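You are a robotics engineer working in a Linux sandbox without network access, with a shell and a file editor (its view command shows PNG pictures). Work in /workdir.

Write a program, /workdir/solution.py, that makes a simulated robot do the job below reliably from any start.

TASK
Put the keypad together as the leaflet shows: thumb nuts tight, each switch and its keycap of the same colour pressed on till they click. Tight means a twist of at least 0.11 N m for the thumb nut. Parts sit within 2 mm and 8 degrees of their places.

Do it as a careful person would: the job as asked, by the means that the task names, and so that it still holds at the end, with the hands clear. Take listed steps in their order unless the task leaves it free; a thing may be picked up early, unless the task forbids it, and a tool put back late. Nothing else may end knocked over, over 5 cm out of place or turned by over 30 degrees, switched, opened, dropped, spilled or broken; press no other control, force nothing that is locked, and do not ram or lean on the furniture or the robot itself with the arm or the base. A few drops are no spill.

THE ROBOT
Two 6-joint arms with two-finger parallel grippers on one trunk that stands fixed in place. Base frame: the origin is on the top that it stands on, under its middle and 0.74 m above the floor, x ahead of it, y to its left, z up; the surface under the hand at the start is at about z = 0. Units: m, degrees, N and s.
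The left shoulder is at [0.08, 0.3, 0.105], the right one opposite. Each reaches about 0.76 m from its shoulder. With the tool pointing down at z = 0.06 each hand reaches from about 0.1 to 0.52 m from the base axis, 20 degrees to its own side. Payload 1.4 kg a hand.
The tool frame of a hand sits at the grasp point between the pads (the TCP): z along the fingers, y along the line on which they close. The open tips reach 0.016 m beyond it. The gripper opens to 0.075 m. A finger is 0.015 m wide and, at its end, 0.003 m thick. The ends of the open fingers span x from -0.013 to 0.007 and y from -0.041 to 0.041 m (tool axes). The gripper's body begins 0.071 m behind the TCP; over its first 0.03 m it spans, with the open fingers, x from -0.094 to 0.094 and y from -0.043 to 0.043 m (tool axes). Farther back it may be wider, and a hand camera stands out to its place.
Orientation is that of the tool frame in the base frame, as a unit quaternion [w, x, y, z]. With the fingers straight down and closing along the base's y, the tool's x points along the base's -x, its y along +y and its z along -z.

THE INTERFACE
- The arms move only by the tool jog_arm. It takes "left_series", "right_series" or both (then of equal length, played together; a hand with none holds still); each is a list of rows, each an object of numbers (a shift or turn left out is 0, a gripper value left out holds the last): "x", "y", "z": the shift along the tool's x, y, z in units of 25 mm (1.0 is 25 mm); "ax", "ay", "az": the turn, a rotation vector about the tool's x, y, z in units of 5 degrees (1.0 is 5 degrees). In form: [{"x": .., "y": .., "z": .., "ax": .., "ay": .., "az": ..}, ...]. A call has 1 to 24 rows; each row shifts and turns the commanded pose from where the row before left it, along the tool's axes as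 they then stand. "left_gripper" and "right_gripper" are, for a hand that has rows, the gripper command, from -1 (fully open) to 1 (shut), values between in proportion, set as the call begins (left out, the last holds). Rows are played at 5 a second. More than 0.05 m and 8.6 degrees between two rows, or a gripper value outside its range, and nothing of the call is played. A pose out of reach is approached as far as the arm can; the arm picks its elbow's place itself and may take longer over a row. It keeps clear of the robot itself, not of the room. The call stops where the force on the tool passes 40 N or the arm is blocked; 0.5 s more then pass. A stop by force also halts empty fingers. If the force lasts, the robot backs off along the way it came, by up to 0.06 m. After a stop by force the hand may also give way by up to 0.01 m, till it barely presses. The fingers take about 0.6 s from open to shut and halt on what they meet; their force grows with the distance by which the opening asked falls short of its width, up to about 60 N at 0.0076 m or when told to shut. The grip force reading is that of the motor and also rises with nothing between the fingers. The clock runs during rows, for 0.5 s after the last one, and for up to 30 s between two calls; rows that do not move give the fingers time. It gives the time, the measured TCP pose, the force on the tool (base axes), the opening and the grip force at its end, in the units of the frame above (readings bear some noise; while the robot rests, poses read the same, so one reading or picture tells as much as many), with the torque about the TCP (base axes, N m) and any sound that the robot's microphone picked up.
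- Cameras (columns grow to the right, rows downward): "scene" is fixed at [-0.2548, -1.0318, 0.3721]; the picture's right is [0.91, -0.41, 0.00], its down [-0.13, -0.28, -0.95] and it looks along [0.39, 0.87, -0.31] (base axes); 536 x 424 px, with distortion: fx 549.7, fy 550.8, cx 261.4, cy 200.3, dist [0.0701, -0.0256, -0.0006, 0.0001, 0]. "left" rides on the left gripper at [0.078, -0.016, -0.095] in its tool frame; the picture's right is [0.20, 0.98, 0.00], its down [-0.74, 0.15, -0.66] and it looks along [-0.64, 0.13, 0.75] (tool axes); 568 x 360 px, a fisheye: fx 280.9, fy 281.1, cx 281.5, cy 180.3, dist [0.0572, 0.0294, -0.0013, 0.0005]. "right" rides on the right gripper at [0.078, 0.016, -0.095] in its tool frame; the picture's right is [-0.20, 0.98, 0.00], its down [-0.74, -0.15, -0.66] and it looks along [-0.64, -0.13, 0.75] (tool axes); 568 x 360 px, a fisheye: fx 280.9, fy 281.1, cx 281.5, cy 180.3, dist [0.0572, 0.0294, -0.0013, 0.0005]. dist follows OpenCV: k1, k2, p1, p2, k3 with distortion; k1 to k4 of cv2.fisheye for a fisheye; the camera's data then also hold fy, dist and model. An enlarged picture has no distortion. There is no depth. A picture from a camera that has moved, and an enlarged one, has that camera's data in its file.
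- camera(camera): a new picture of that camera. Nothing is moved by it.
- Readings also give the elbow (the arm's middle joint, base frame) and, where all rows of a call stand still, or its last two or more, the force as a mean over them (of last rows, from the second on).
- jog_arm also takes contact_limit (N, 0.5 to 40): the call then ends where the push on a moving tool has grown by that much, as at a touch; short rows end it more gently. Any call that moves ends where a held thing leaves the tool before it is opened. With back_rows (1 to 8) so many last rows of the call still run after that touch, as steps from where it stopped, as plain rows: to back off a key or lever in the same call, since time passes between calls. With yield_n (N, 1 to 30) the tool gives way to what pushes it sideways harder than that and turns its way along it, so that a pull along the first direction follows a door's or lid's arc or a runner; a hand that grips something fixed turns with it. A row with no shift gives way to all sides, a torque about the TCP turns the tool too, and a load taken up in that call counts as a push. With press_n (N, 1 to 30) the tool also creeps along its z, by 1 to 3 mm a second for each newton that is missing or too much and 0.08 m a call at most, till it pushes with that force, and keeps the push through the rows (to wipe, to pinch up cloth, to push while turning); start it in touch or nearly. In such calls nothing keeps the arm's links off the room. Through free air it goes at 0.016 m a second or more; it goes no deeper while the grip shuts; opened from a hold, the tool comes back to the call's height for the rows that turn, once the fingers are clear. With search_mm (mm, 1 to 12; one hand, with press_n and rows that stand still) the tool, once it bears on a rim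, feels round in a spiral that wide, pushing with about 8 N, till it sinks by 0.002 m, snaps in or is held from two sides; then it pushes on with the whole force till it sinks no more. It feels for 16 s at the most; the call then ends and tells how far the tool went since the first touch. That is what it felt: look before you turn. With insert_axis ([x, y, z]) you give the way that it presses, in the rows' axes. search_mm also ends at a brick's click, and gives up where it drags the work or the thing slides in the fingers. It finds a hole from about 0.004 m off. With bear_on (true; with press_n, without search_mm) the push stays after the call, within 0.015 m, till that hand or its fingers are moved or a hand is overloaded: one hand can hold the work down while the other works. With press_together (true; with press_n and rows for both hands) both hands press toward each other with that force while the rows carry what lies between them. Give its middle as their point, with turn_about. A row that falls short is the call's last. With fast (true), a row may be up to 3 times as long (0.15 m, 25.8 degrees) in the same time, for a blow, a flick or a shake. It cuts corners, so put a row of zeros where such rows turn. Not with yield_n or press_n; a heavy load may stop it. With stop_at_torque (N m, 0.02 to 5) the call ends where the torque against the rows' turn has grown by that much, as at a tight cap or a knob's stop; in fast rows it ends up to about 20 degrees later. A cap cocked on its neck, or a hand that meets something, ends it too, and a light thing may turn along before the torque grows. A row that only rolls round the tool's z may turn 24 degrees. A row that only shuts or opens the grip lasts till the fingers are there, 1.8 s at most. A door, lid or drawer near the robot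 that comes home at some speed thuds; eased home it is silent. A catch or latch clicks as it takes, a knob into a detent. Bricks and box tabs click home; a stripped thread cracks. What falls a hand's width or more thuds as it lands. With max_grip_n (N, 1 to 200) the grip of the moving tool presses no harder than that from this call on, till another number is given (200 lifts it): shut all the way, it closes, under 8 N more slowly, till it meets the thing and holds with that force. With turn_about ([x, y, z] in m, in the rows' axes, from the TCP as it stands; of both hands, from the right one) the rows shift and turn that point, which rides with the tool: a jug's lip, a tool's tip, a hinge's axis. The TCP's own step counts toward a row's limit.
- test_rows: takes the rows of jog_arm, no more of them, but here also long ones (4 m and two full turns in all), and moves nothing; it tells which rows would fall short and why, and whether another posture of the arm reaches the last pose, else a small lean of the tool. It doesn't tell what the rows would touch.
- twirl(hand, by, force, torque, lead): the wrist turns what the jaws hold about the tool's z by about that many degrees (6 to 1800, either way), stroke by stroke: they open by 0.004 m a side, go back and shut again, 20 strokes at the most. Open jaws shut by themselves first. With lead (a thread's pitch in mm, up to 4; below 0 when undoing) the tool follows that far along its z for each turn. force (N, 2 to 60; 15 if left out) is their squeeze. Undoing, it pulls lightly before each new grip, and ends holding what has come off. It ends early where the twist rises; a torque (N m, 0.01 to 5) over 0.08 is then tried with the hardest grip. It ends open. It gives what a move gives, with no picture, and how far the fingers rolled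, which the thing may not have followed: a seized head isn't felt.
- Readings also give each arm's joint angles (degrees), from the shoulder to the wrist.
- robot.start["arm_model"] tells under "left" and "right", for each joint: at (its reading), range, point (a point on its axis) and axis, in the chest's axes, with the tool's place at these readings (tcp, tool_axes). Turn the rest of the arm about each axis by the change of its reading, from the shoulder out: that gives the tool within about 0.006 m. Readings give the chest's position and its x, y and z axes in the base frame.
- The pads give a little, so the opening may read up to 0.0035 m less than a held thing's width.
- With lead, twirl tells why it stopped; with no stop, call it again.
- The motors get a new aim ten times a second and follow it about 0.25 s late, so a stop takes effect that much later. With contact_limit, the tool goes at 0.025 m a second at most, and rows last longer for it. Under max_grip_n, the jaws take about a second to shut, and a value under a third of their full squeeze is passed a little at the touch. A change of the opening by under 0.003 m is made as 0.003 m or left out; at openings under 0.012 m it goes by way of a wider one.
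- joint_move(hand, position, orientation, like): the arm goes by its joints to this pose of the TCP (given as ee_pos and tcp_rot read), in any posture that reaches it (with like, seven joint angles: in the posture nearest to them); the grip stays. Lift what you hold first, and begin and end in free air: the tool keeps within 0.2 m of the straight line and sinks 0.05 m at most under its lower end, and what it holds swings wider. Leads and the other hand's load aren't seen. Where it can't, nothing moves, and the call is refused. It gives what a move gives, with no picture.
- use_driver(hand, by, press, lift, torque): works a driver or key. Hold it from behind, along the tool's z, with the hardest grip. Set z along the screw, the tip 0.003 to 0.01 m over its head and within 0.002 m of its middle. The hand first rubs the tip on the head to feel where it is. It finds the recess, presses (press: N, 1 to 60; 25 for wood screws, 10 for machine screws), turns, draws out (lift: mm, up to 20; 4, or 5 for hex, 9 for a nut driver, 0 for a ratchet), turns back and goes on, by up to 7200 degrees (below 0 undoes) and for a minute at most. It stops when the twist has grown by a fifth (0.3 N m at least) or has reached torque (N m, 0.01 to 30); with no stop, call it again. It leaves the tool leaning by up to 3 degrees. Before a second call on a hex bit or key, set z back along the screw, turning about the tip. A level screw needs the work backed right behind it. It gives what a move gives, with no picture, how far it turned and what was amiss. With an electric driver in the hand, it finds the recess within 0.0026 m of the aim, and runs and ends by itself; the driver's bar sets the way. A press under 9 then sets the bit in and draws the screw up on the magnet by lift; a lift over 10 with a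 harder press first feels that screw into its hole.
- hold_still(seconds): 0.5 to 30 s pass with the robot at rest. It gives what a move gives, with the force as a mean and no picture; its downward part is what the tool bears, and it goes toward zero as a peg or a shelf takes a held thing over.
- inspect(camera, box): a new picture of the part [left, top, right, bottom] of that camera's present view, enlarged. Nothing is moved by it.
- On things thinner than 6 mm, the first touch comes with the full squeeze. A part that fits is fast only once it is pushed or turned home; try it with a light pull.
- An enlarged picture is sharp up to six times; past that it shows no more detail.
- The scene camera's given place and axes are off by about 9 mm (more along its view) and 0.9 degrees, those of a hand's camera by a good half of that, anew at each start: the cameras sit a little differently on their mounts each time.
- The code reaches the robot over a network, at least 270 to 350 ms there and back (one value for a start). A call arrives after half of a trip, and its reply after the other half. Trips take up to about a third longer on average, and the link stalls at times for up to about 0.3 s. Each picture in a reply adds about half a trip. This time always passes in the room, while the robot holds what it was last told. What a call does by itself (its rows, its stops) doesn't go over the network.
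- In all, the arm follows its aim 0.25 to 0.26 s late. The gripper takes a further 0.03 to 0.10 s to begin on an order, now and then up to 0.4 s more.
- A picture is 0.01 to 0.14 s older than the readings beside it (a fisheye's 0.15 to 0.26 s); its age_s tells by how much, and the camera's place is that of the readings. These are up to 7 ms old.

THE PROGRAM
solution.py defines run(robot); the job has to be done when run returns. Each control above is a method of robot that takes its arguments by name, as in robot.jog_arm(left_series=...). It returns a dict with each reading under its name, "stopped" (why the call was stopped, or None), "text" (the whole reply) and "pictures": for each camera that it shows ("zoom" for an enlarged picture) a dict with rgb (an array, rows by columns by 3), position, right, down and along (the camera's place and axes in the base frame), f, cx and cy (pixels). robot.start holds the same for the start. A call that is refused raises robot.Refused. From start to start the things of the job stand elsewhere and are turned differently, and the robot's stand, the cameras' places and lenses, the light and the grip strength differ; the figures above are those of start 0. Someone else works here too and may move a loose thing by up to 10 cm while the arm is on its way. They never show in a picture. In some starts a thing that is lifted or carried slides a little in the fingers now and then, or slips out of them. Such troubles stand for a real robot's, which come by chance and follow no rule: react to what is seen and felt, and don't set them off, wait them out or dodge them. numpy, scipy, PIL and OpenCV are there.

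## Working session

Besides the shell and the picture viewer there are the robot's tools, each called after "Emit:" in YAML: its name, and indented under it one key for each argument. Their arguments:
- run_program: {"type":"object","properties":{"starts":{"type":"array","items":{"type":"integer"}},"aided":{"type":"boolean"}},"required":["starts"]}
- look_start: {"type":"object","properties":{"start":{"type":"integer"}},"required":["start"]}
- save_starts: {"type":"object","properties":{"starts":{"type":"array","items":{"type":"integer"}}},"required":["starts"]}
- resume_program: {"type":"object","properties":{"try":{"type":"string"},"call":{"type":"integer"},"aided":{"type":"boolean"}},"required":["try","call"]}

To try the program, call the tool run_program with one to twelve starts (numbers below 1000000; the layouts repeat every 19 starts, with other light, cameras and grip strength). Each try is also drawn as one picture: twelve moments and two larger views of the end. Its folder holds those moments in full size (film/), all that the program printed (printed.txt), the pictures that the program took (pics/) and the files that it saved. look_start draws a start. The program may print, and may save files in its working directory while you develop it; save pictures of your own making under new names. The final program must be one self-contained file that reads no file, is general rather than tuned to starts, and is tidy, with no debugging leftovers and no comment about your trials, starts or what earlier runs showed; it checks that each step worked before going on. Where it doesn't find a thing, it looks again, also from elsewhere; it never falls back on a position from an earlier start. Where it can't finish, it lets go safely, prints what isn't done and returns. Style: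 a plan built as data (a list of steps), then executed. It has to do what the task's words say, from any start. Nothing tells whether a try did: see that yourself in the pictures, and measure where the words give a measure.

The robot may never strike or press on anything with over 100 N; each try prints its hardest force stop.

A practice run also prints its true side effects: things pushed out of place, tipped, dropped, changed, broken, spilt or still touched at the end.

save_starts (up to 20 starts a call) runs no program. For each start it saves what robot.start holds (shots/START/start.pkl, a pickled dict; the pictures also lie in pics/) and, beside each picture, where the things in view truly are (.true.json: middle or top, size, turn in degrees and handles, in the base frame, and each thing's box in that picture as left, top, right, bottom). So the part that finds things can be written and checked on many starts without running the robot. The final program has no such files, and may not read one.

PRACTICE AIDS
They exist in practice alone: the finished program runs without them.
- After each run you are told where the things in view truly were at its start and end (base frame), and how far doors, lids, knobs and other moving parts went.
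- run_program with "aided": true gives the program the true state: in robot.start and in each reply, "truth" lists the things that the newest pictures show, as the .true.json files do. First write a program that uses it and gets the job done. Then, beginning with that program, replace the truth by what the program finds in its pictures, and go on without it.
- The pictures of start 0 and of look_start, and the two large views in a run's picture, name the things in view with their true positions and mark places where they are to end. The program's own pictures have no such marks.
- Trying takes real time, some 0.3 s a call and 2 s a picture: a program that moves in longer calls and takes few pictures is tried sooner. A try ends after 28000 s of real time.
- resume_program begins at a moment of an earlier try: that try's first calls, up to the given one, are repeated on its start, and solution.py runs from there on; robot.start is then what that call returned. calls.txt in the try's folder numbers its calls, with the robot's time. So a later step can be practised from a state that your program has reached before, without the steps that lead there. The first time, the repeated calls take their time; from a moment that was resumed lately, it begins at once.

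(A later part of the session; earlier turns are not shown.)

```bash
cd /workdir; cat src/f_find.py src/g_room.py
```

```text
# ---------------------------------------------------------------- finding things in pictures

HUES = {"red": 2, "orange": 23, "yellow": 47, "green": 133, "blue": 225, "purple": 277, "brass": 39}
USUAL_SCORE = {"case": 0.8, "board": 0.85, "plate": 0.85, "nut": 0.78, "switch": 0.72, "keycap": 0.9}
HUE_BANDS = ((-25, 13), (13, 70), (105, 160), (200, 250), (250, 310))


def colours(view):
    """Hue (degrees), saturation and greenness of each pixel."""
    if view.colours is None:
        rgb = cv2.GaussianBlur(view.rgb, (0, 0), 0.6 if view.lens else 1.2).astype(np.float32) + 3
        hue, saturation, _ = cv2.cvtColor(rgb / 258, cv2.COLOR_RGB2HSV).transpose(2, 0, 1)
        view.colours = wrap(hue - 150) + 150, saturation, np.log(rgb[..., 1] ** 2 / rgb[..., 0] / rgb[..., 2])
    return view.colours


def tinted(view, low, high):
    """Which pixels have a strong colour within these hues."""
    hue, saturation, _ = colours(view)
    return (hue > low) & (hue <= high) & (saturation > np.where((hue > 15) & (hue < 70), 0.5, 0.42))


def set_tint(view, hue):
    """Mark the pixels of this hue that are more strongly coloured than the table and the trays."""
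    hues, saturation, _ = colours(view)
    near = np.abs(hues - hue) < (19 if hue < 70 else 26)
    ground = saturation[near & (saturation < 0.46)]
    least = np.percentile(ground, 70) + 0.12 if len(ground) > 0.08 * near.size else 0
    view.cues["tint"] = np.float32(near & (saturation > np.clip(least, 0.33, 0.52)))


def blobs(view):
    """Coloured patches as large as a small part would be: their hues and outlines."""
    found = []
    for band in HUE_BANDS:
        mask = tinted(view, *band) & ~cover(view, view.hiders)
        mask = cv2.morphologyEx(np.uint8(mask), cv2.MORPH_CLOSE, np.ones((3, 3), np.uint8))
        for outline in cv2.findContours(mask, cv2.RETR_EXTERNAL, cv2.CHAIN_APPROX_SIMPLE)[0]:
            if len(outline) < 4:
                continue
            outline = cv2.convexHull(outline)[:, 0]
            centre, sides, _ = cv2.minAreaRect(outline)
            place = view.on_level(np.array(centre), 0.009)
            distance = norm(place - view.eye[:3, 3])
            scale = view.f[0] / distance * MM
            if view.inside(outline, 6).all() and distance < 0.6 and 9 < max(sides) / scale < 36 and min(sides) / scale > 4.5:
                patch = cv2.fillConvexPoly(np.zeros_like(mask), outline, 1) & mask
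                found.append((float(np.median(colours(view)[0][patch > 0])), outline))
    return found


def coloured_area(view, kind, T):
    """Which pixels the coloured body of a small part would fill."""
    mask = np.zeros(view.size[::-1], np.uint8)
    solids = SHAPES[kind].solids
    for _, _, corners, cue in solids[::1 if apply(inv(T), view.eye[:3, 3])[2] > 5 * MM else -1]:
        pixels = np.int32(view.project(apply(T, corners)).clip(-3000, 3000) * 16)
        cv2.fillConvexPoly(mask, cv2.convexHull(pixels), int(cue == "tint"), shift=4)
    return mask


def outlines_of(mask, pixels_per_mm):
    """Convex outlines of a mask's patches, without slivers."""
    for operation, width in ((cv2.MORPH_OPEN, 0.9), (cv2.MORPH_CLOSE, 2.0)):
        mask = cv2.morphologyEx(mask, operation, np.ones((int(width * pixels_per_mm / 2) * 2 + 1,) * 2, np.uint8))
    return [cv2.convexHull(c)[:, 0] for c in cv2.findContours(mask, cv2.RETR_EXTERNAL, cv2.CHAIN_APPROX_SIMPLE)[0]]


@functools.lru_cache(None)
def silhouettes(kind):
    """Turns of a small part, and how far its colour reaches from its middle in 32 directions in each."""
    view = View({"rgb": np.zeros((120, 120, 3), np.uint8), "f": 1000, "cx": 60, "cy": 60}, shift(z=-0.25))
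    turns, reaches = [], []
    for tilt in range(0, 181, 9):
        for side in range(0, 90, 90 if kind == "nut" else 10):
            R = rot(X * tilt * DEG) @ rot(Z * side * DEG)
            outlines = outlines_of(coloured_area(view, kind, pose(R, -R @ SHAPES[kind].middle)), 4)
            for spin in range(0, 360, 10) if outlines else ():
                turns.append(rot(Z * spin * DEG) @ R)
                points = (np.vstack(outlines) - 60) / 4000 @ rot(Z * spin * DEG)[:2, :2].T
                reaches.append((points @ circle(2, sides=32).T).max(0))
    return np.array(turns), np.array(reaches)


def rough_poses(view, kind, outline, distance, count):
    """Poses in which the part has about this outline: upright first, then the best others."""
    rays = view.rays(outline)
    basis, ring = swing(Z, unit(rays.mean(0))), circle(2, sides=32)
    rays = rays @ basis
    reach = (rays[:, :2] / rays[:, 2:] @ ring.T).max(0)
    turns, reaches = silhouettes(kind)
    centred = np.eye(32) - ring @ ring.T / 16
    scale = (reaches @ centred @ reach / ((reaches @ centred) ** 2).sum(1) + 0.5 / distance) / 1.5
    misfit = np.linalg.norm((reaches * scale[:, None] - reach) @ centred, axis=1) / scale
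    turns = basis @ turns
    chosen = [np.argmin(misfit + (turns[:, 2, 2] < 0.99))]
    for _ in range(count):
        chosen.append(np.argmin(misfit))
        misfit[turns[:, :, 2] @ turns[chosen[-1], :, 2] > 0.95] = np.inf
    poses = []
    for index in chosen:
        offset = ring.T @ (reach - scale[index] * reaches[index]) / 16
        R = turns[index] if poses else swing(turns[index, :, 2], Z) @ turns[index]
        poses.append(pose(R, view.eye[:3, 3] + basis @ np.r_[offset, 1] / scale[index] - R @ SHAPES[kind].middle))
    return poses


def likeness(view, kind, fit):
    """How well a fit of a small part explains the picture's edges and colour; about 1 when it is right."""
    drawn = coloured_area(view, kind, fit.T) > 0
    around = cover(view, [(SHAPES[kind], fit.T)], int(2 * MM * view.scale(fit.T[:3, 3]))) & ~cover(view, view.hiders)
    shown = view.cues["tint"] > 0
    overlap = (drawn & shown & around).sum() / max(((drawn | shown) & around).sum(), 1)
    return fit.score / USUAL_SCORE[kind] * min(1.0, overlap / 0.78)


def recognise(view, hue, near, kinds=SMALL, hiders=()):
    """The small part of this hue that is nearest to a place in an enlarged picture: its kind and fit."""
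    set_tint(view, hue)
    hiders, scale, pixel = hiders or view.hiders, view.scale(near) * MM, view.project(near)
    outlines = [outline for outline in outlines_of(np.uint8(view.cues["tint"]), scale)
                if 40 < cv2.contourArea(outline) / scale ** 2 < 800]
    kinds = [kind for kind in kinds if kind != "nut" or abs(hue - HUES["brass"]) < 22]
    best = None, Fit(np.eye(4))
    if not outlines:
        return best
    outline = min(outlines, key=lambda points: norm(points.mean(0) - pixel))
    distance = norm(view.on_level(outline.mean(0), near[2]) - view.eye[:3, 3])
    starts = {kind: rough_poses(view, kind, outline, distance, 10) for kind in kinds}
    for rank, kind in itertools.product(range(11), kinds):
        if rank and kind == kinds[0] and best[1].score > 0.95 - 0.015 * rank:
            break
        fit = fit_shape([view], SHAPES[kind], starts[kind][rank], (2, 1, 0.6, 0.3), hiders)
        if fit.score / USUAL_SCORE[kind] > best[1].score:
            off_level = abs(apply(fit.T, SHAPES[kind].middle)[2] - near[2])
            fit.score = likeness(view, kind, fit) / (1 + (off_level / 0.06) ** 3)
            best = max(best, (kind, fit), key=lambda found: found[1].score)
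    return best


def hue_of(view, kind, T):
    """The hue that a part shows where it is fitted."""
    hue, saturation, _ = colours(view)
    patch = cover(view, [(SHAPES[kind], T)]) & ~cover(view, view.hiders)
    patch &= saturation >= np.percentile(saturation[patch], 50)
    return float(np.median(hue[patch]))


def best_fit(view, shape, starts, reaches, hiders, spreads=None):
    """The best of the fits from several poses; with spreads, each is held near the pose it began at."""
    fits = [fit_shape([view], shape, T, reaches, hiders, spreads and (T, *spreads)) for T in starts]
    return max(fits, key=lambda fit: fit.score * min(1.0, fit.seen / 30), default=Fit(np.eye(4)))


def match_long(view, kind, shape, T, reach, turns):
    """Rough poses of a long, level thing whose middle is within reach of where it is at T."""
    grain = max(1.25 * MM, reach / 100)
    flat = overhead(view, apply(T, shape.middle), reach + 0.09, grain)
    green = cv2.blur(np.float32(colours(flat)[2] > 0.25), (int(0.02 / grain),) * 2)
    away = np.linalg.norm(np.indices(green.shape) - len(green) / 2, axis=0) * grain
    return match_shape(flat, shape, T, turns, (away < reach) & (green > 0.4 if kind == "board" else green < 0.6))


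# ---------------------------------------------------------------- the things and the room

class Thing:
    """A part of the keypad, and where it was last seen."""

    def __init__(self, kind, colour=None):
        self.kind, self.colour, self.shape = kind, colour, SHAPES[kind]
        self.hue = HUES.get(colour)
        self.sighting = self.key = self.case = self.site = None
        self.found, self.fast, self.score, self.stops = False, False, 0.0, 0

    def __str__(self):
        return f"{self.colour or ''} {self.kind}".strip()

    @property
    def T(self):
        if self.site is not None:
            return self.case.T @ self.site
        arm, read, q, in_tool = self.sighting
        tool = arm.corrected(read, q)
        T = tool @ in_tool
        ray = T[:3, 3] - (tool @ arm.mount)[:3, 3]
        if self.kind in SMALL and norm(ray) > 0.22:  # from afar, its size tells its distance less well than the table
            T = pose(p=ray * (TRAY / 2 - self.lowest(T)) / ray[2]) @ T
        return T

    def lowest(self, T):
        return apply(T, self.shape.corners)[:, 2].min()

    @property
    def middle(self):
        return apply(self.T, self.shape.middle)

    def seen(self, view, T, moved=False):
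        self.sighting, self.found = (view.arm, view.read, view.q, inv(view.tool) @ T), True
        if moved or self.key is None:
            self.key = object()

    def left_by(self, arm):
        self.sighting, self.key = (arm, arm.read, arm.q, arm.grip), None

    def alike(self, T, like):
        """Of the poses in which the thing looks as it does at T, the one nearest to another."""
        degrees = heading((inv(T) @ like)[:3, 0] + np.cross((inv(T) @ like)[:3, 1], Z))
        return T @ turn(Z, degrees - wrap(degrees, SYMMETRY[self.kind]))


SYMMETRY = {"case": 360, "board": 360, "plate": 180, "nut": 1e-3, "switch": 90, "keycap": 90}
CELL, CORNER, CELLS = 0.003, np.array([-0.3, -0.96]), (400, 640)
GROUND = np.dstack([np.moveaxis(np.indices(CELLS) + 0.5, 0, -1) * CELL + CORNER, np.zeros(CELLS)])
TRAY, STAND = 0.006, 0.014
LEAFLETS_FROM, LEAFLET_SLOPE = 0.41, 1.8
BLOCKED = 50.0


def cells(points):
    index = ((np.asarray(points)[..., :2] - CORNER) / CELL).astype(int).clip(0, np.array(CELLS) - 1)
    return index[..., 0], index[..., 1]


def stamp(layer, points, value):
    """Fill the cells under the hull of these points."""
    return cv2.fillConvexPoly(layer, cv2.convexHull(np.int32(np.transpose(cells(points)[::-1]))), float(value))


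def under(points, margin=0.0):
    return widen(stamp(np.zeros(CELLS, np.uint8), points, 1), margin) > 0


def disc(radius):
    return cv2.getStructuringElement(cv2.MORPH_ELLIPSE, (2 * round(radius / CELL) + 1,) * 2)


def widen(layer, margin):
    return cv2.dilate(layer, disc(margin))


def without_specks(mask, radius):
    return cv2.morphologyEx(np.uint8(mask), cv2.MORPH_OPEN, disc(radius)) > 0


class Room:
    """Heights of what stays where it is. What isn't green table or a tray is taken to stand in the way."""

    def __init__(self, arms):
        self.arms, self.views, self.first_seen = arms, [], {}
        self.floor = self.tall = self.bare = self.inside = None

    @staticmethod
    def ground_in(view):
        """For each cell: 0 where the view doesn't show it, 2 where it shows bare table, else 1."""
        greenness = colours(view)[2]
        picture = 1 + cv2.medianBlur(np.uint8((greenness > 0.29) & (greenness < 0.8)), 5)
        picture[cover(view, view.hiders, 4)] = 0
        near = np.linalg.norm(GROUND - view.eye[:3, 3], axis=-1) < 0.7
        return cv2.remap(picture, np.float32(view.project(GROUND)), None, cv2.INTER_NEAREST) * near

    def chart(self, things, afresh=False):
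        for view in self.views:
            if afresh or not hasattr(view, "ground"):
                view.refresh()
                view.ground = self.ground_in(view)
        ground = np.max([view.ground for view in self.views], 0)
        green = ground == 2
        table = np.vstack([GROUND[without_specks(green, 0.02)][:, :2], [(0.38, 0.33), (0.38, -0.33)]])
        table = table[ConvexHull(table).vertices]
        self.inside = under(np.vstack([table, table * (0, 1) + (CORNER[0], 0)]))

        self.floor, known = np.zeros(CELLS, np.float32), green.copy()
        for kind, thing in self.first_seen.items():
            if kind == "case":
                known |= under(apply(thing.T, thing.shape.corners), 0.02)
                continue
            T = thing.T @ turn(Z, 180 * (thing.T[0, 1] < 0))
            tray = under(apply(T, prism(oblong(215, 255, at=(0, -88)), 0, 0) * MM), 0.012) & ~green
            self.floor[without_specks(tray, 0.006)] = TRAY
            stamp(self.floor, apply(T, thing.shape.corners * (0.9, 0.4, 1)), STAND)
            known |= tray
        strange = without_specks(~known, 0.015)
        self.bare = self.inside & ~strange & (self.floor == 0)

        far = cv2.morphologyEx(np.uint8(strange & (GROUND[..., 0] > LEAFLETS_FROM)), cv2.MORPH_CLOSE, disc(0.03)) > 0
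        count = np.cumsum(far, 0)
        depth = (count - np.maximum.accumulate(np.where(far, 0, count), 0)) * CELL
        least = np.where(strange, 0.05, 0).astype(np.float32)
        for thing in (thing for thing in things if thing.found):
            least[under(apply(thing.T, thing.shape.corners), 0.035)] = 0
        for arm in self.arms:
            plate = under(arm.chain.foot + prism(oblong(76, 204), 0, 0) * MM)
            self.floor[plate], self.bare[plate], least[widen(np.uint8(plate), 0.02) > 0] = 0.02, False, 0
        self.tall = np.float32(np.where(self.inside, np.maximum(least, depth * LEAFLET_SLOPE), 9))


@functools.lru_cache(None)
def hand_points(opening_mm, side):
    """Points all over the fingers, the gripper's body and the camera, in the tool frame."""
    points = []
    for low, high in zip(np.array(FINGER), np.array(FINGER[1:])):
        for z, back, front, thick in (low, (low + high) / 2):
            for x in np.linspace(back, front, 2 + int((front - back) / 22)):
                across = (0, thick) if z > -12 else (thick,)
                points += [(x, sign * (opening_mm / 2 + y), z) for sign in (1, -1) for y in across]
    points += [(x, y, -62) for x in (-94, -60, -25, 8) for y in (-1, 0, 1) * np.array(max(43, opening_mm / 2 + 24))]
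    points += [(x, y, z) for x, y in circle(64, (-44, 0), 6) for z in (-100, -150)]
    points += [(78 + x, -16 * side + y, -102 + z) for x, y in circle(40, sides=6) for z in (-14, 12)]
    return np.array(points + [(x, -8 * side, -112) for x in (10, 35)]) * MM


def link_balls(joints, axes):
    """Balls (middles, radii) that fill an arm: its foot and upper arm first, then forearm and wrist."""
    shoulder, elbow, wrist = joints[1:4]
    above = unit(np.cross(wrist - elbow, axes[2])) * 0.03
    return (np.array([joints[0] * (1, 1, 0.6), *(shoulder + (elbow - shoulder) * k / 4 for k in range(5)),
                      *(elbow + (wrist - elbow) * k / 4 + above * (1 - k / 4) for k in range(1, 5)),
                      joints[4] + 0.035 * unit(joints[4] - joints[5] - axes[5] * (axes[5] @ (joints[4] - joints[5])))]),
            np.array([45, 48, 34, 34, 34, 48, 40, 36, 34, 38, 42]) * MM)


POLE = np.array([(0, 0, 0)] + [(0, 0, 0.05 * k) for k in range(1, 10)]), np.array([0.06] + [0.025] * 9)
AROUND = np.vstack([np.c_[circle(2, sides=8), np.zeros(8)], -Z])


class Space:
    """The room with the given things in it, for telling how safe an arm's posture is."""

    def __init__(self, room, things, margin=0.009):
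        self.room, self.low = room, np.zeros(CELLS, np.float32)
        solids = [apply(T, solid[2]) for thing in things for T in [thing.T] for solid in thing.shape.solids]
        for corners in sorted(solids, key=lambda corners: corners[:, 2].max()):
            stamp(self.low, corners, corners[:, 2].max())
        self.clearance = cv2.distanceTransform(np.uint8(room.bare & (self.low == 0)), cv2.DIST_L2, 5) * CELL
        self.low = np.maximum(self.low, room.floor)
        self.near_low = widen(np.where(self.low > TRAY * 1.5, self.low + 0.008, self.low), 0.006)
        self.tall, self.near_tall = widen(room.tall, margin), widen(room.tall, margin + 0.021)
        self.bodies = {}
        for arm, other in itertools.permutations(room.arms):
            balls = link_balls(*other.chain.frames(other.parking)[1:])
            hand = apply(other.chain.forward(other.parking), [(-0.044, 0, -0.1), (-0.04, 0, -0.04), (0.07, 0, -0.1)])
            self.bodies[arm] = np.vstack([POLE[0], balls[0], hand]), np.r_[POLE[1], balls[1], 0.05, 0.07, 0.035]

    def risk(self, arm, q, opening, load=None):
        """0 in free air, more when near or on something, over BLOCKED in something. load: points in the tool frame."""
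        read, joints, axes = arm.chain.frames(q)
        middles, radii = link_balls(joints, axes)
        hand = hand_points(round(opening / MM), arm.side)
        hand = apply(arm.corrected(read, q), hand if load is None else np.vstack([hand, load]))
        limbs = (middles[3:, None] + radii[3:, None, None] * AROUND).reshape(-1, 3)
        points = np.vstack([hand, limbs])
        at, z = cells(points), np.maximum(points[:, 2], 0)
        others = self.bodies[arm]
        room = min((cdist(points, others[0]) - others[1]).min(), (cdist(hand, middles[:5]) - radii[:5]).min())
        dug = max((self.low[at] - points[:, 2]).max(), 0) / MM
        hits = (self.tall[at] > z).sum() + max(dug - 7, 0) + max(0.012 - room, 0) / MM
        return (0.1 * (self.near_low[at] > z).sum() + 0.15 * (self.near_tall[at] > z).sum() + 2.5 * min(dug, 7)
                + 0.4 * np.clip((0.035 - room) / MM, 0, 23) + (BLOCKED + hits if hits > 0 else 0))

    def cost(self, arm, poses, opening, load=None):
        """How awkward the worst of these tool poses is; infinite if one can't be taken."""
        worst = 0.0
        for T in poses:
            q = arm.joints(T)
            risk = np.inf if q is None else self.risk(arm, q, opening, load)
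            if risk >= BLOCKED:
                return np.inf
            worst = max(worst, risk + max(14 - arm.chain.slack(q), 0) / 4 + abs(q[5]) / 120)
        return worst

    def routes(self, arm, goal, opening, load=None):
        """Lists of postures that lead safely to the goal posture, the better ones first."""
        start, chain = arm.q, arm.chain

        @functools.lru_cache(None)
        def risks(a, b):
            a, b = np.array(a), np.array(b)
            count = int(np.abs((b - a) * (1, 1, 1, 0.6, 0.6, 0.4)).max() / 2.5) + 1
            return [self.risk(arm, a + (b - a) * k / count, opening, load) for k in range(1, count + 1)]

        def drawn_in(q, radius, roll):
            via = arm.joints(arm.station(0, radius, 0.13), 0)
            return np.r_[q[0], via[1:5], roll]

        ends = [[], *([chain.lifted(start, h)] for h in (0.03, 0.07))]
        ways = [[[], [chain.lifted(goal, 0.03)], [chain.lifted(goal, 0.07)]]]
        ways += [[[drawn_in(start, radius, roll), drawn_in(goal, radius, roll), *last]
                  for roll in (start[5], goal[5], 0, 90, -90) for last in ([], [chain.lifted(goal, 0.05)])]
                 for radius in (0.26, 0.21, 0.32)]
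        limit = max(BLOCKED - 1, self.risk(arm, start, opening, load) + 2)
        fair = 1 + max(self.risk(arm, q, opening, load) for q in (start, goal))
        rough = []
        for way in ways:
            for middle, first in itertools.product(way, ends):
                route = [start, *first, *middle, goal]
                along = []
                for a, b in zip(route, route[1:]):
                    along += risks(tuple(a), tuple(b)) if max(along, default=0) <= limit else []
                if sum(along) <= 2 * fair and max(along) <= fair:
                    yield route[1:]
                elif max(along) <= limit:
                    rough.append((sum(along), route[1:]))
        yield from (route for _, route in sorted(rough, key=lambda item: item[0]))
```

```bash
cd /workdir; cat src/h_plan.py src/i_eyes.py
```

```text
# ---------------------------------------------------------------- choosing grasps and places

@dataclass(frozen=True)
class Handling:
    """How a kind of part is held and seated. Lengths are in mm."""
    width: float            # between the fingers
    tip: float              # height of the finger tips on the part
    squeeze: float          # in N
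    seat: float = 0.0       # height of its seat in the case
    rim: float = 0.0        # how far over its seat it stops when it is askew
    rest: float = 0.0       # how far over its seat it stops when it is in
    play: float = 0.0       # how far to the side it may be and still go in
    offsets: tuple = (0,)   # where along it the fingers may hold it, the better places first

    @property
    def opening(self):
        return (self.width + 12) * MM


HANDLING = {"case": Handling(53, 3.0, 50),
            "board": Handling(30, -1.2, 40, 15.25, 1.2, 0.0, 0.6, (30, 18, 45, -18, -30, -45)),
            "plate": Handling(34, -1.0, 40, 18.0, 11.6, 0.0, 0.65, (30, 18, 45, -18, -30, -45, 76, -76)),
            "nut": Handling(18, 4.0, 45, 22.0, 7.6, 4.4, 0.45),
            "switch": Handling(16, 6.2, 30, 17.3, 4.9, 1.0, 0.55),
            "keycap": Handling(18, 1.5, 40, 28.7, 4.8, 1.2, 0.55)}
PAD = np.array([1.2, 0, 14]) * MM
TIPS = np.array([(-3.7, 0, 16), (7, 0, 16)]) * MM
LEANS = (-41, 26)
STAND_OFF = 0.045
DETOUR = 30.0


@dataclass(frozen=True)
class Grasp:
    """A way to hold a part: the hand's turn about the part's z, its lean about the closing line, its place along it."""
    kind: str
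    yaw: float = 0
    lean: float = 0
    offset: float = 0

    def T(self):
        T = turn(Z, self.yaw) @ shift(-self.offset * MM) @ pose(DOWN) @ turn(Y, self.lean) @ pose(p=-PAD)
        if abs(self.lean) > 48:
            return raised(T @ shift(z=3 * MM), SHAPES[self.kind].middle[2])
        return raised(T, HANDLING[self.kind].tip * MM - apply(T, TIPS)[:, 2].min())

    def on(self, P):
        """The tool's pose for a part at P, with the finger tips kept off what the part lies on."""
        T, shape = P @ self.T, SHAPES[self.kind]
        tips = apply(T, [tip + side * HANDLING[self.kind].opening / 2 * Y for tip in TIPS for side in (-1, 1)])
        ground = apply(P, shape.corners)[:, 2].min()
        if self.kind == "board" or (self.kind == "plate" and ground > TRAY + 0.004):
            ground -= 0.003
        return raised(T, max(ground + 0.8 * MM - tips[:, 2].min(), 0))


@functools.lru_cache(None)
def grasps(kind):
    yaws = range(0, 360, 180 if kind in LARGE else 30 if kind == "nut" else 90)
    leans = range(-36, 25, 12) if kind in LARGE else range(-180, 180, 6)
    return [Grasp(kind, *choice) for choice in itertools.product(yaws, leans, HANDLING[kind].offsets)]


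def resting(thing):
    """The thing's pose, set level where it is nearly so; a tilted nut gets its y level."""
    R = thing.T[:3, :3]
    if angle(R[:, 2], Z) < (2 if thing.kind in LARGE else 8):
        R = swing(R[:, 2], Z) @ R
    elif thing.kind == "nut":
        R = R @ rot(Z * wrap(heading(R[2]), 180) * DEG)
    return pose(R, thing.middle - R @ thing.shape.middle)


def lean_of(T):
    """How far a tool is leant about its closing line, in degrees; below 0 its camera is lowered."""
    return heading((-T[2, 2], T[2, 0]))


def softness(arm, T):
    """A cost for fine work at T: the farther the arm reaches, the less exact and the less firm it is."""
    return (max(norm((T[:3, 3] - arm.chain.foot)[:2]) - 0.33, 0) / 0.03) ** 2


def load_points(shape, grip):
    """Points all over a held part, in the tool frame."""
    low, high = shape.corners.min(0), shape.corners.max(0)
    along = np.linspace(low[0], high[0], 2 + int((high[0] - low[0]) / 0.03))
    return apply(grip, list(itertools.product(along, (low[1], high[1]), (low[2],))) + [(0, 0, high[2])])


def site_of(step):
    return shift(step.x * MM, 0, HANDLING[step.kind].seat * MM)


class Planner:
    """Chooses which arm takes a part how, how it goes onto its seat and where it is put down on the way."""

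    def __init__(self, room, things):
        self.room, self.arms, self.things, self.case = room, room.arms, things, things[0]
        self.margin, self.failed = 0.03, []

    def space(self, without=()):
        without = [*without, *(arm.part for arm in self.arms)]
        return Space(self.room, [thing for thing in self.things if thing.found and thing not in without], self.margin)

    def on_floor(self, thing):
        """The thing's resting pose, no lower than the table or tray under it."""
        P = resting(thing)
        return raised(P, max(min(self.room.floor[cells(thing.middle)], TRAY) - thing.lowest(P), 0))

    def seating_space(self):
        return self.space([thing for thing in self.things if thing.site is not None])

    @staticmethod
    def arc(space, arm, N):
        """The cost of turning a nut at N, and the hand's first and last turn about it in a stroke."""
        ahead = heading(N[:3, 3] - arm.chain.foot) - heading(N[:3, 0])
        turns = np.arange(110, -111, -10)
        costs = [space.cost(arm, [raised(N @ Grasp("nut", ahead + t).T, 0.007)], 0.03) for t in turns]
        strokes = [(max(costs[k:k + count + 1]) + 0.6 * (17 - count), ahead + turns[k], ahead + turns[k + count])
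                   for count in range(7, 18) for k in range(len(turns) - count)]
        return min(strokes)

    def ending(self, space, arm, step, grip, C):
        """The cost of seating a part that is held so, with the case at C, and its best site there."""
        handling, site, best = HANDLING[step.kind], site_of(step), (np.inf, None)
        if step.kind == "nut":
            if angle(grip[:3, 2], -Z) > 8:
                return best
            cost, first, _ = self.arc(space, arm, C @ site)
            turns = [first - heading(-inv(grip)[:3, 0])] * int(cost < np.inf)
        else:
            cost, turns = 0.0, range(0, 360, SYMMETRY[step.kind])
        for seat in (site @ turn(Z, degrees) for degrees in turns):
            tool = seat @ inv(grip)
            too_deep = site[2, 3] + (handling.tip - 2.5) * MM - apply(tool, TIPS)[:, 2].min()
            across = step.kind == "nut" or abs(tool[1, 1]) > 0.98
            if across and too_deep < 0 and LEANS[0] < lean_of(tool) < LEANS[1] + 3:
                poses = [raised(C @ tool, height * MM) for height in (handling.rest, handling.rim + 15)]
                total = cost + space.cost(arm, poses, handling.opening) + 0.12 * abs(lean_of(tool))
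                total += softness(arm, poses[0]) * (0.3 if step.kind in LARGE else 1)
                best = min(best, (total + 20 * tool[0, 0] * site[0, 3], seat), key=lambda option: option[0])
        return best

    def endings(self, step, C, space=None):
        """A function that tells the cost of seating the step's part for an arm and a grasp."""
        space = space or self.seating_space()

        @functools.lru_cache(None)
        def cost(arm, yaw, lean, offset):
            grip = inv(Grasp(step.kind, yaw, lean, offset).T)
            return self.ending(space, arm, step, grip, C)[0] if lean % 12 == 0 and -40 < lean < 30 else np.inf

        return lambda arm, grasp: cost(arm, grasp.yaw * (step.kind == "board"), grasp.lean, grasp.offset)

    def least(self, step, C, space=None):
        """The least cost of seating the step's part."""
        endings = self.endings(step, C, space)
        return min(endings(arm, Grasp(step.kind, 0, lean, HANDLING[step.kind].offsets[0]))
                   for arm in self.arms for lean in (0, -12, -24))

    def best_grasp(self, space, P, options, onward, limit=np.inf):
        """The cheapest of these (arm, grasp) options for a part at P, counting what comes after."""
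        rated = []
        for arm, grasp in options:
            R = P[:3, :3] @ grasp.T[:3, :3]
            if abs(R[2, 1]) < 0.5 and LEANS[0] < lean_of(R) < LEANS[1]:
                order = HANDLING[grasp.kind].offsets.index(grasp.offset)
                rated.append((0.06 * abs(lean_of(R)) + 12 * abs(R[2, 1]) + 0.6 * order, arm, grasp))
        best = (limit, None, None)
        for cost, arm, grasp in sorted(rated, key=lambda option: option[0]):
            if cost < best[0] and arm.chain.solve(P @ grasp.T, -10) is not None:
                cost += onward(arm, grasp)
                if cost < best[0]:
                    T = grasp.on(P)
                    cost += space.cost(arm, [T, T @ shift(z=-STAND_OFF)], HANDLING[grasp.kind].opening)
                    cost += 6 * sum(other is arm and np.all(np.less(gap(T, B), (0.015, 15))) for other, B in self.failed)
                    best = min(best, (cost, arm, grasp), key=lambda option: option[0])
        return best

    def choose(self, step, things):
        """The thing to take for a step, and the arm and grasp for it."""
        endings, best = self.endings(step, self.case.T), (np.inf, None, None, None)

        def onward(arm, grasp):
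            left_over = max(LEANS[0] - grasp.lean, grasp.lean - LEANS[1], 0)
            return min(endings(arm, grasp), DETOUR * (1 + (step.kind in LARGE)) + 0.6 * left_over)

        for thing in things:
            options = list(itertools.product(self.arms, grasps(thing.kind)))
            cost, arm, grasp = self.best_grasp(self.space([thing]), self.on_floor(thing), options, onward, best[0])
            best = (cost, thing, arm, grasp) if arm else best
        return best[1:]

    def free_spots(self, space, arms):
        """Places on the bare table, those first that lie well for these arms."""
        points = GROUND[::6, ::6][space.clearance[::6, ::6] > 0.022]
        costs = sum((np.linalg.norm(points - arm.chain.foot, axis=1) - 0.28) ** 2 / 0.005 for arm in arms)
        costs += 60 * np.maximum(0.05 - space.clearance[cells(points)], 0) + 20 * np.maximum(0.12 - points[:, 0], 0)
        spots = []
        for point in points[np.argsort(costs)][:400]:
            if all(norm(point - other) > 0.03 for other in spots):
                spots.append(point)
        return spots

    def put_down_pose(self, arm, step):
        """Where the held part is put down: as near upright as the hand allows, and ready for the next grasp."""
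        shape, kind, space = arm.part.shape, arm.part.kind, self.space()
        endings = self.endings(step, self.case.T)
        options = [(endings(*option), *option) for option in itertools.product(self.arms, grasps(kind))]
        options = [option[1:] for option in sorted(options, key=lambda option: option[0]) if option[0] < np.inf]
        lean = lean_of(inv(arm.grip))
        hand = pose(inv(arm.grip)[:3, :3])
        best = (np.inf, None)
        for allowed in (np.clip(lean, *np.multiply(LEANS, share)) for share in (0.97, 0.7, 0.3)):
            for spot in self.free_spots(space, {arm, options[0][0] if options else arm})[:5 if kind in SMALL else 40]:
                for P in (pose(p=spot) @ turn(Z, yaw) for yaw in range(0, 360, 30)):
                    T = P @ hand @ turn(Y, allowed - lean)
                    corners = apply(T @ arm.grip, shape.corners)
                    lowest = min(corners[:, 2].min(), apply(T, TIPS)[:, 2].min() - 0.8 * MM)
                    T = pose(p=(spot - apply(T @ arm.grip, shape.middle)) * (1, 1, 0) - lowest * Z) @ T
                    if space.clearance[cells(apply(T, load_points(shape, arm.grip)))].min() > 0.008:
                        cost = space.cost(arm, [T, raised(T, 0.025)], HANDLING[kind].opening) + 0.2 * abs(allowed - lean)
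                        if cost < best[0]:
                            cost += self.best_grasp(space, P, options[:24], endings, 2 * DETOUR)[0]
                            best = min(best, (cost, T), key=lambda option: option[0])
            if best[0] < DETOUR:
                break
        if best[1] is None:
            raise Trouble(f"there is no room to put the {arm.part} down")
        return best[1] @ arm.grip

    def hardship(self, steps, C, limit):
        """The cost of the hardest of these steps with the case at C, or the limit if it isn't under it."""
        space, worst = self.space([self.case]), 0.0
        for step in steps:
            thing = next(thing for thing in self.things if thing.kind == step.kind)
            if step.kind in LARGE and thing.found:
                options, endings = itertools.product(self.arms, grasps(step.kind)), self.endings(step, C, space)
                cost = self.best_grasp(self.space([thing]), self.on_floor(thing), options, endings, limit)[0]
            else:
                cost = self.least(step, C, space)
            worst = max(worst, cost)
            if worst >= limit:
                return limit
        return worst

    def case_move(self, steps):
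        """The least move of the case after which all these steps are in reach: arm, grasp and pose, or None."""
        C, space = resting(self.case), self.space([self.case])
        steps = [step for step in steps if step.kind in LARGE or abs(step.x) > HOLES[-2]]
        steps.sort(key=lambda step: step.kind != "nut")
        best = self.hardship(steps, C, 3 * DETOUR), None
        if best[0] < DETOUR:
            return None
        outline = load_points(self.case.shape, np.eye(4))
        moves = itertools.product(*[np.arange(-0.09, 0.091, 0.015)] * 2, range(-60, 61, 12))
        for size, x, y, yaw in sorted((np.hypot(x, y) / 0.004 + abs(yaw) / 3, x, y, yaw) for x, y, yaw in moves):
            goal = shift(x, y) @ C @ turn(Z, yaw)
            if size + 5 < best[0] and space.clearance[cells(apply(goal, outline))].min() > 0.006:
                cost = size + self.hardship(steps, goal, best[0] - size)
                if cost < best[0]:
                    def onward(arm, grasp):
                        return space.cost(arm, [grasp.on(goal), raised(grasp.on(goal), 0.025)], HANDLING["case"].opening)
                    _, arm, grasp = self.best_grasp(space, C, itertools.product(self.arms, grasps("case")), onward)
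                    best = (cost, (arm, grasp, goal)) if arm else best
        return best[1]


# ---------------------------------------------------------------- keeping track of the things

NUDGES = ((0, 0), (3, 0), (-3, 0), (6, 0), (-6, 0), (0, 3), (0, -3))


@functools.lru_cache(None)
def faint(kind):
    """A part's shape as a piece of the keypad, where a small part's edges count for less."""
    shape = copy.copy(SHAPES[kind])
    if kind in SMALL:
        shape.weight, shape.cue = shape.weight / 4, np.full(len(shape.cue), "")
    return shape


def colour_of(view, kind, T):
    hue = hue_of(view, kind, T)
    return "brass" if kind == "nut" else min(COLOURS, key=lambda colour: abs(HUES[colour] - hue))


def refit(view, thing, T, hiders=(), shape=None, spreads=((5 * MM,) * 3, (1.5, 1.5, 3))):
    """Fit a thing that should be near T. The score is about 1 where it is there."""
    kind, shape, hiders = thing.kind, shape or thing.shape, view.hiders + list(hiders)
    if kind in SMALL:
        set_tint(view, thing.hue)
        starts = [shift(x * MM, y * MM) @ T for x, y in ((0, 0), (2, 2), (2, -2), (-2, 2), (-2, -2))]
        fit = best_fit(view, shape, starts, (2.5, 1.5, 0.8, 0.4), hiders)
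        fit.score = likeness(view, kind, fit)
        if fit.score < 0.88:
            other = recognise(view, thing.hue, apply(T, shape.middle), [kind], hiders)[1]
            fit = other if other.score > fit.score + 0.03 else fit
        if fit.score > 0.3 and colour_of(view, kind, fit.T) != thing.colour:
            fit.score = 0.0
    else:
        starts = [T @ shift(x * MM, y * MM) for x, y in NUDGES]
        fit = best_fit(view, shape, starts, (2.5, 1.5, 1, 0.5), hiders, spreads)
        if fit.score < 0.88 * USUAL_SCORE[kind] and angle(T[:3, 2], Z) < 10:
            starts = [fit.T, *match_long(view, kind, shape, T, 0.045, range(-12, 13, 3))]
            fit = best_fit(view, shape, starts, (4, 3, 2, 1, 0.5), hiders, spreads)
            starts = [fit.T @ shift(x * MM) for x in HOLES[1:4] - HOLES[2]]
            fit = best_fit(view, shape, starts, (2.5, 1.5, 1, 0.5), hiders, spreads)
        fit.score *= min(1.0, fit.seen / 100) / USUAL_SCORE[kind]
    fit.T = thing.alike(fit.T, T)
    return fit


class Lookout:
    """Finds the things in the pictures of the hands' cameras."""

    def __init__(self, room, things):
        self.room, self.things, self.case = room, things, things[0]
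        self.calibration, self.no_parts = Calibration(room.arms), []

    def model(self, thing, without=None):
        """A thing's shape; that of the case includes what has been put on it."""
        parts = [part for part in self.things if part.site is not None and part is not without and thing is self.case]
        return joined([(thing.shape, np.eye(4)), *((faint(part.kind), part.site) for part in parts)])

    def note(self, thing, view, fit, learn=True):
        """Take a fit for the thing's place, and learn from it about the arm."""
        middle = apply(fit.T, thing.shape.middle)
        thing.seen(view, fit.T, moved=not thing.found or norm(middle - thing.middle) > 0.045)
        height = None
        if thing.kind in LARGE:
            first = self.room.first_seen.setdefault(thing.kind, copy.copy(thing))
            height = 0.0 if thing is self.case else STAND if first.key is thing.key else None
            first.sighting = thing.sighting if first.key is thing.key else first.sighting
        if learn:
            self.calibration.add(view, fit, thing.shape.middle, thing.key, height)

    def studs(self):
        return [apply(self.case.T, (x * MM, 0, 0.018)) for x in STUDS if self.case.found]

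    def confirm(self, arm, thing, margin=0.02, learn=True):
        """Look closely where a thing should be, and tell whether it is there."""
        shape = self.model(thing)
        view = arm.look(apply(thing.T, shape.corners), margin)
        fit = refit(view, thing, thing.T, shape=shape)
        if fit.score > 0.7:
            self.note(thing, view, fit, learn)
        return fit.score > 0.7

    def scan(self, arm):
        """Look from where the arm stands for whatever is missing."""
        view = arm.look()
        self.room.views.append(view)
        for thing in self.things:
            if thing.kind in LARGE and thing.site is None and thing is not arm.part:
                view.refresh()
                if not thing.found:
                    self._seek_long(view, thing)
                elif sum(sighting[0] is arm and sighting[-1] is not None for sighting in self.calibration.sightings) < 4:
                    index, _ = visible_edges(view, thing.shape, thing.T, view.hiders)
                    if thing.shape.weight[index].sum() > 480 and norm(thing.middle - view.eye[:3, 3]) < 0.42:
                        self.confirm(arm, thing, 0.03)
        self.room.chart(self.things)
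        accounted = []
        for hue, outline in blobs(view):
            view.refresh()
            self._seek_small(view, hue, view.on_level(outline.mean(0), 0.009), accounted)
        view.smoothed.clear()

    def _seek_long(self, view, thing):
        kind, shape = thing.kind, self.model(thing)
        ahead = pose(p=view.on_level(view.size / 2, 0.0 if thing is self.case else STAND))
        starts = [T for T in match_long(view, kind, shape, ahead, 0.26, range(0, 180, 5))
                  if self.room.tall[cells(T[:3, 3])] < 0.15 or T[0, 3] < LEAFLETS_FROM]
        fit = best_fit(view, shape, starts, (6, 4, 2.5), view.hiders, ((0.03,) * 3, (5, 5, 10)))
        if fit.score > 0.52 and fit.seen > 300:
            view = view.arm.look(apply(fit.T, shape.corners), 0.015)
            starts = [fit.T @ turn(Z, yaw) @ shift(x * MM) for yaw in range(0, 360, SYMMETRY[kind] // 2)
                      for x in (0, -9.5, 9.5, -19, 19)]
            fit = best_fit(view, shape, starts, (5, 3, 2, 1, 0.5), view.hiders, ((0.03,) * 3, (5, 5, 10)))
            if fit.score > 0.72 * USUAL_SCORE[kind] and fit.seen > 300 and angle(fit.T[:3, 2], Z) < 20:
                self.note(thing, view, fit)
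                for nut, stud in itertools.product(self.things if thing is self.case else (), self.studs()):
                    if nut.kind == "nut" and nut.found and nut.site is None and norm(nut.middle - stud) < 0.045:
                        nut.found = False

    def _seek_small(self, view, hue, place, accounted):
        """Make out a coloured patch, unless it is known or can't be a missing part."""
        alike = [thing for thing in self.things if thing.hue is not None and abs(thing.hue - hue) < 24]

        def shows_at(point, within):
            return norm(view.project(point) - view.project(place)) < within * view.scale(place)

        known = [thing for thing in alike if thing.found and shows_at(thing.middle, 0.012)]
        accounted += known
        if (known or all(thing.found for thing in alike) or self.room.tall[cells(place)] > 0.06
                or (25 < hue < 55 and any(shows_at(stud, 0.015) for stud in self.studs()))
                or sum(norm(place - other) < 0.02 for other in self.no_parts) > 1):
            return
        view = view.arm.look(place, 0.022)
        kind, fit = recognise(view, hue, place)
        if fit.score < 0.72:
            self.no_parts.append(place)
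            return
        colour, middle = colour_of(view, kind, fit.T), apply(fit.T, SHAPES[kind].middle)
        loose = [thing for thing in self.things if (thing.kind, thing.colour) == (kind, colour)
                 and thing not in accounted and thing is not view.arm.part]
        same = [thing for thing in loose if thing.found and norm(thing.middle - middle) < 0.05]
        for thing in (same or [thing for thing in loose if not thing.found])[:1]:
            accounted.append(thing)
            if thing.site is None:
                self.note(thing, view, fit)

    def check_grip(self, arm, view=None):
        """See how the held part lies in the fingers; in a given picture, if it still lies about as it did."""
        part = arm.part
        if view:
            view = view.empty_handed()
            if part.hue is not None:
                set_tint(view, part.hue)
            T = view.tool @ arm.grip
            fit = fit_shape([view], part.shape, T, (0.8, 0.4), view.hiders, (T, (0.3 * MM,) * 3, (0.3,) * 3))
            if fit.score > 0.85 * arm.grip_score:
                arm.grip = inv(view.tool) @ fit.T
                return
        view = arm.look(apply(arm.pose @ arm.grip, part.shape.corners), 0.008).empty_handed()
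        shape, arm.grip_score = self.model(part), 0.0
        fit = refit(view, part, view.tool @ arm.grip, shape=shape)
        grip = inv(view.tool) @ fit.T
        astray = np.abs(apply(grip, shape.middle) - PAD)[1:].max()
        if fit.score < 0.55 or astray > (0.05 if part.kind in LARGE else 0.016):
            raise Trouble(f"the {part} can't be made out in the fingers")
        arm.grip, arm.grip_score = grip, fit_shape([view], shape, fit.T, (0.4,), view.hiders).score

    def sight(self, arm, part=None, afresh=True):
        """See where the case is, with a part on it left out, and how the held part lies."""
        shape, C = self.model(self.case, part), self.case.T
        view = arm.look(apply(C, shape.corners), 0.006)
        hiders = [(part.shape, part.T)] if part else []
        spreads = (3 * MM, 3 * MM, 1.5 * MM), (0.4, 0.4, 1)
        fit = fit_shape([view], shape, C, (2.5, 1.5, 1, 0.5), view.hiders + hiders, (C, *spreads))
        fit.score /= USUAL_SCORE["case"]
        if afresh or fit.score < 0.93 * self.case.score:
            fit = max(fit, refit(view, self.case, C, hiders, shape, spreads), key=lambda fit: fit.score)
        if fit.score < 0.62:
            self.case.found = False
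            raise Trouble("the case isn't where it was")
        self.case.score = fit.score
        self.note(self.case, view, fit, learn=False)
        if arm.part:
            self.check_grip(arm, view)
        return view

    def locate_on_case(self, arm, part):
        """Where a part that was put on the case lies, in the case's frame; None if it doesn't show there."""
        view = self.sight(arm, part)
        eye = view.eye[:3, 3] * (1, 1, 0)
        view.hiders += [(other.shape, other.T) for other in self.things if other.site is not None and other.kind in SMALL
                        and norm(other.middle * (1, 1, 0) - eye) < norm(part.middle * (1, 1, 0) - eye) - 0.005]
        fit = refit(view, part, part.T, [(self.model(self.case, part), self.case.T)])
        T = inv(self.case.T) @ fit.T
        if part.kind in SMALL:  # its bearing is seen better than its distance
            ray = unit(apply(T, part.shape.middle) - apply(inv(self.case.T), view.eye[:3, 3]))
            farther = (part.site - T)[:2, 3] @ ray[:2] / max(ray[:2] @ ray[:2], 0.15)
            T = pose(p=ray * np.clip(farther, -4 * MM, 4 * MM)) @ T
        return T if fit.score > 0.55 else None, view
```

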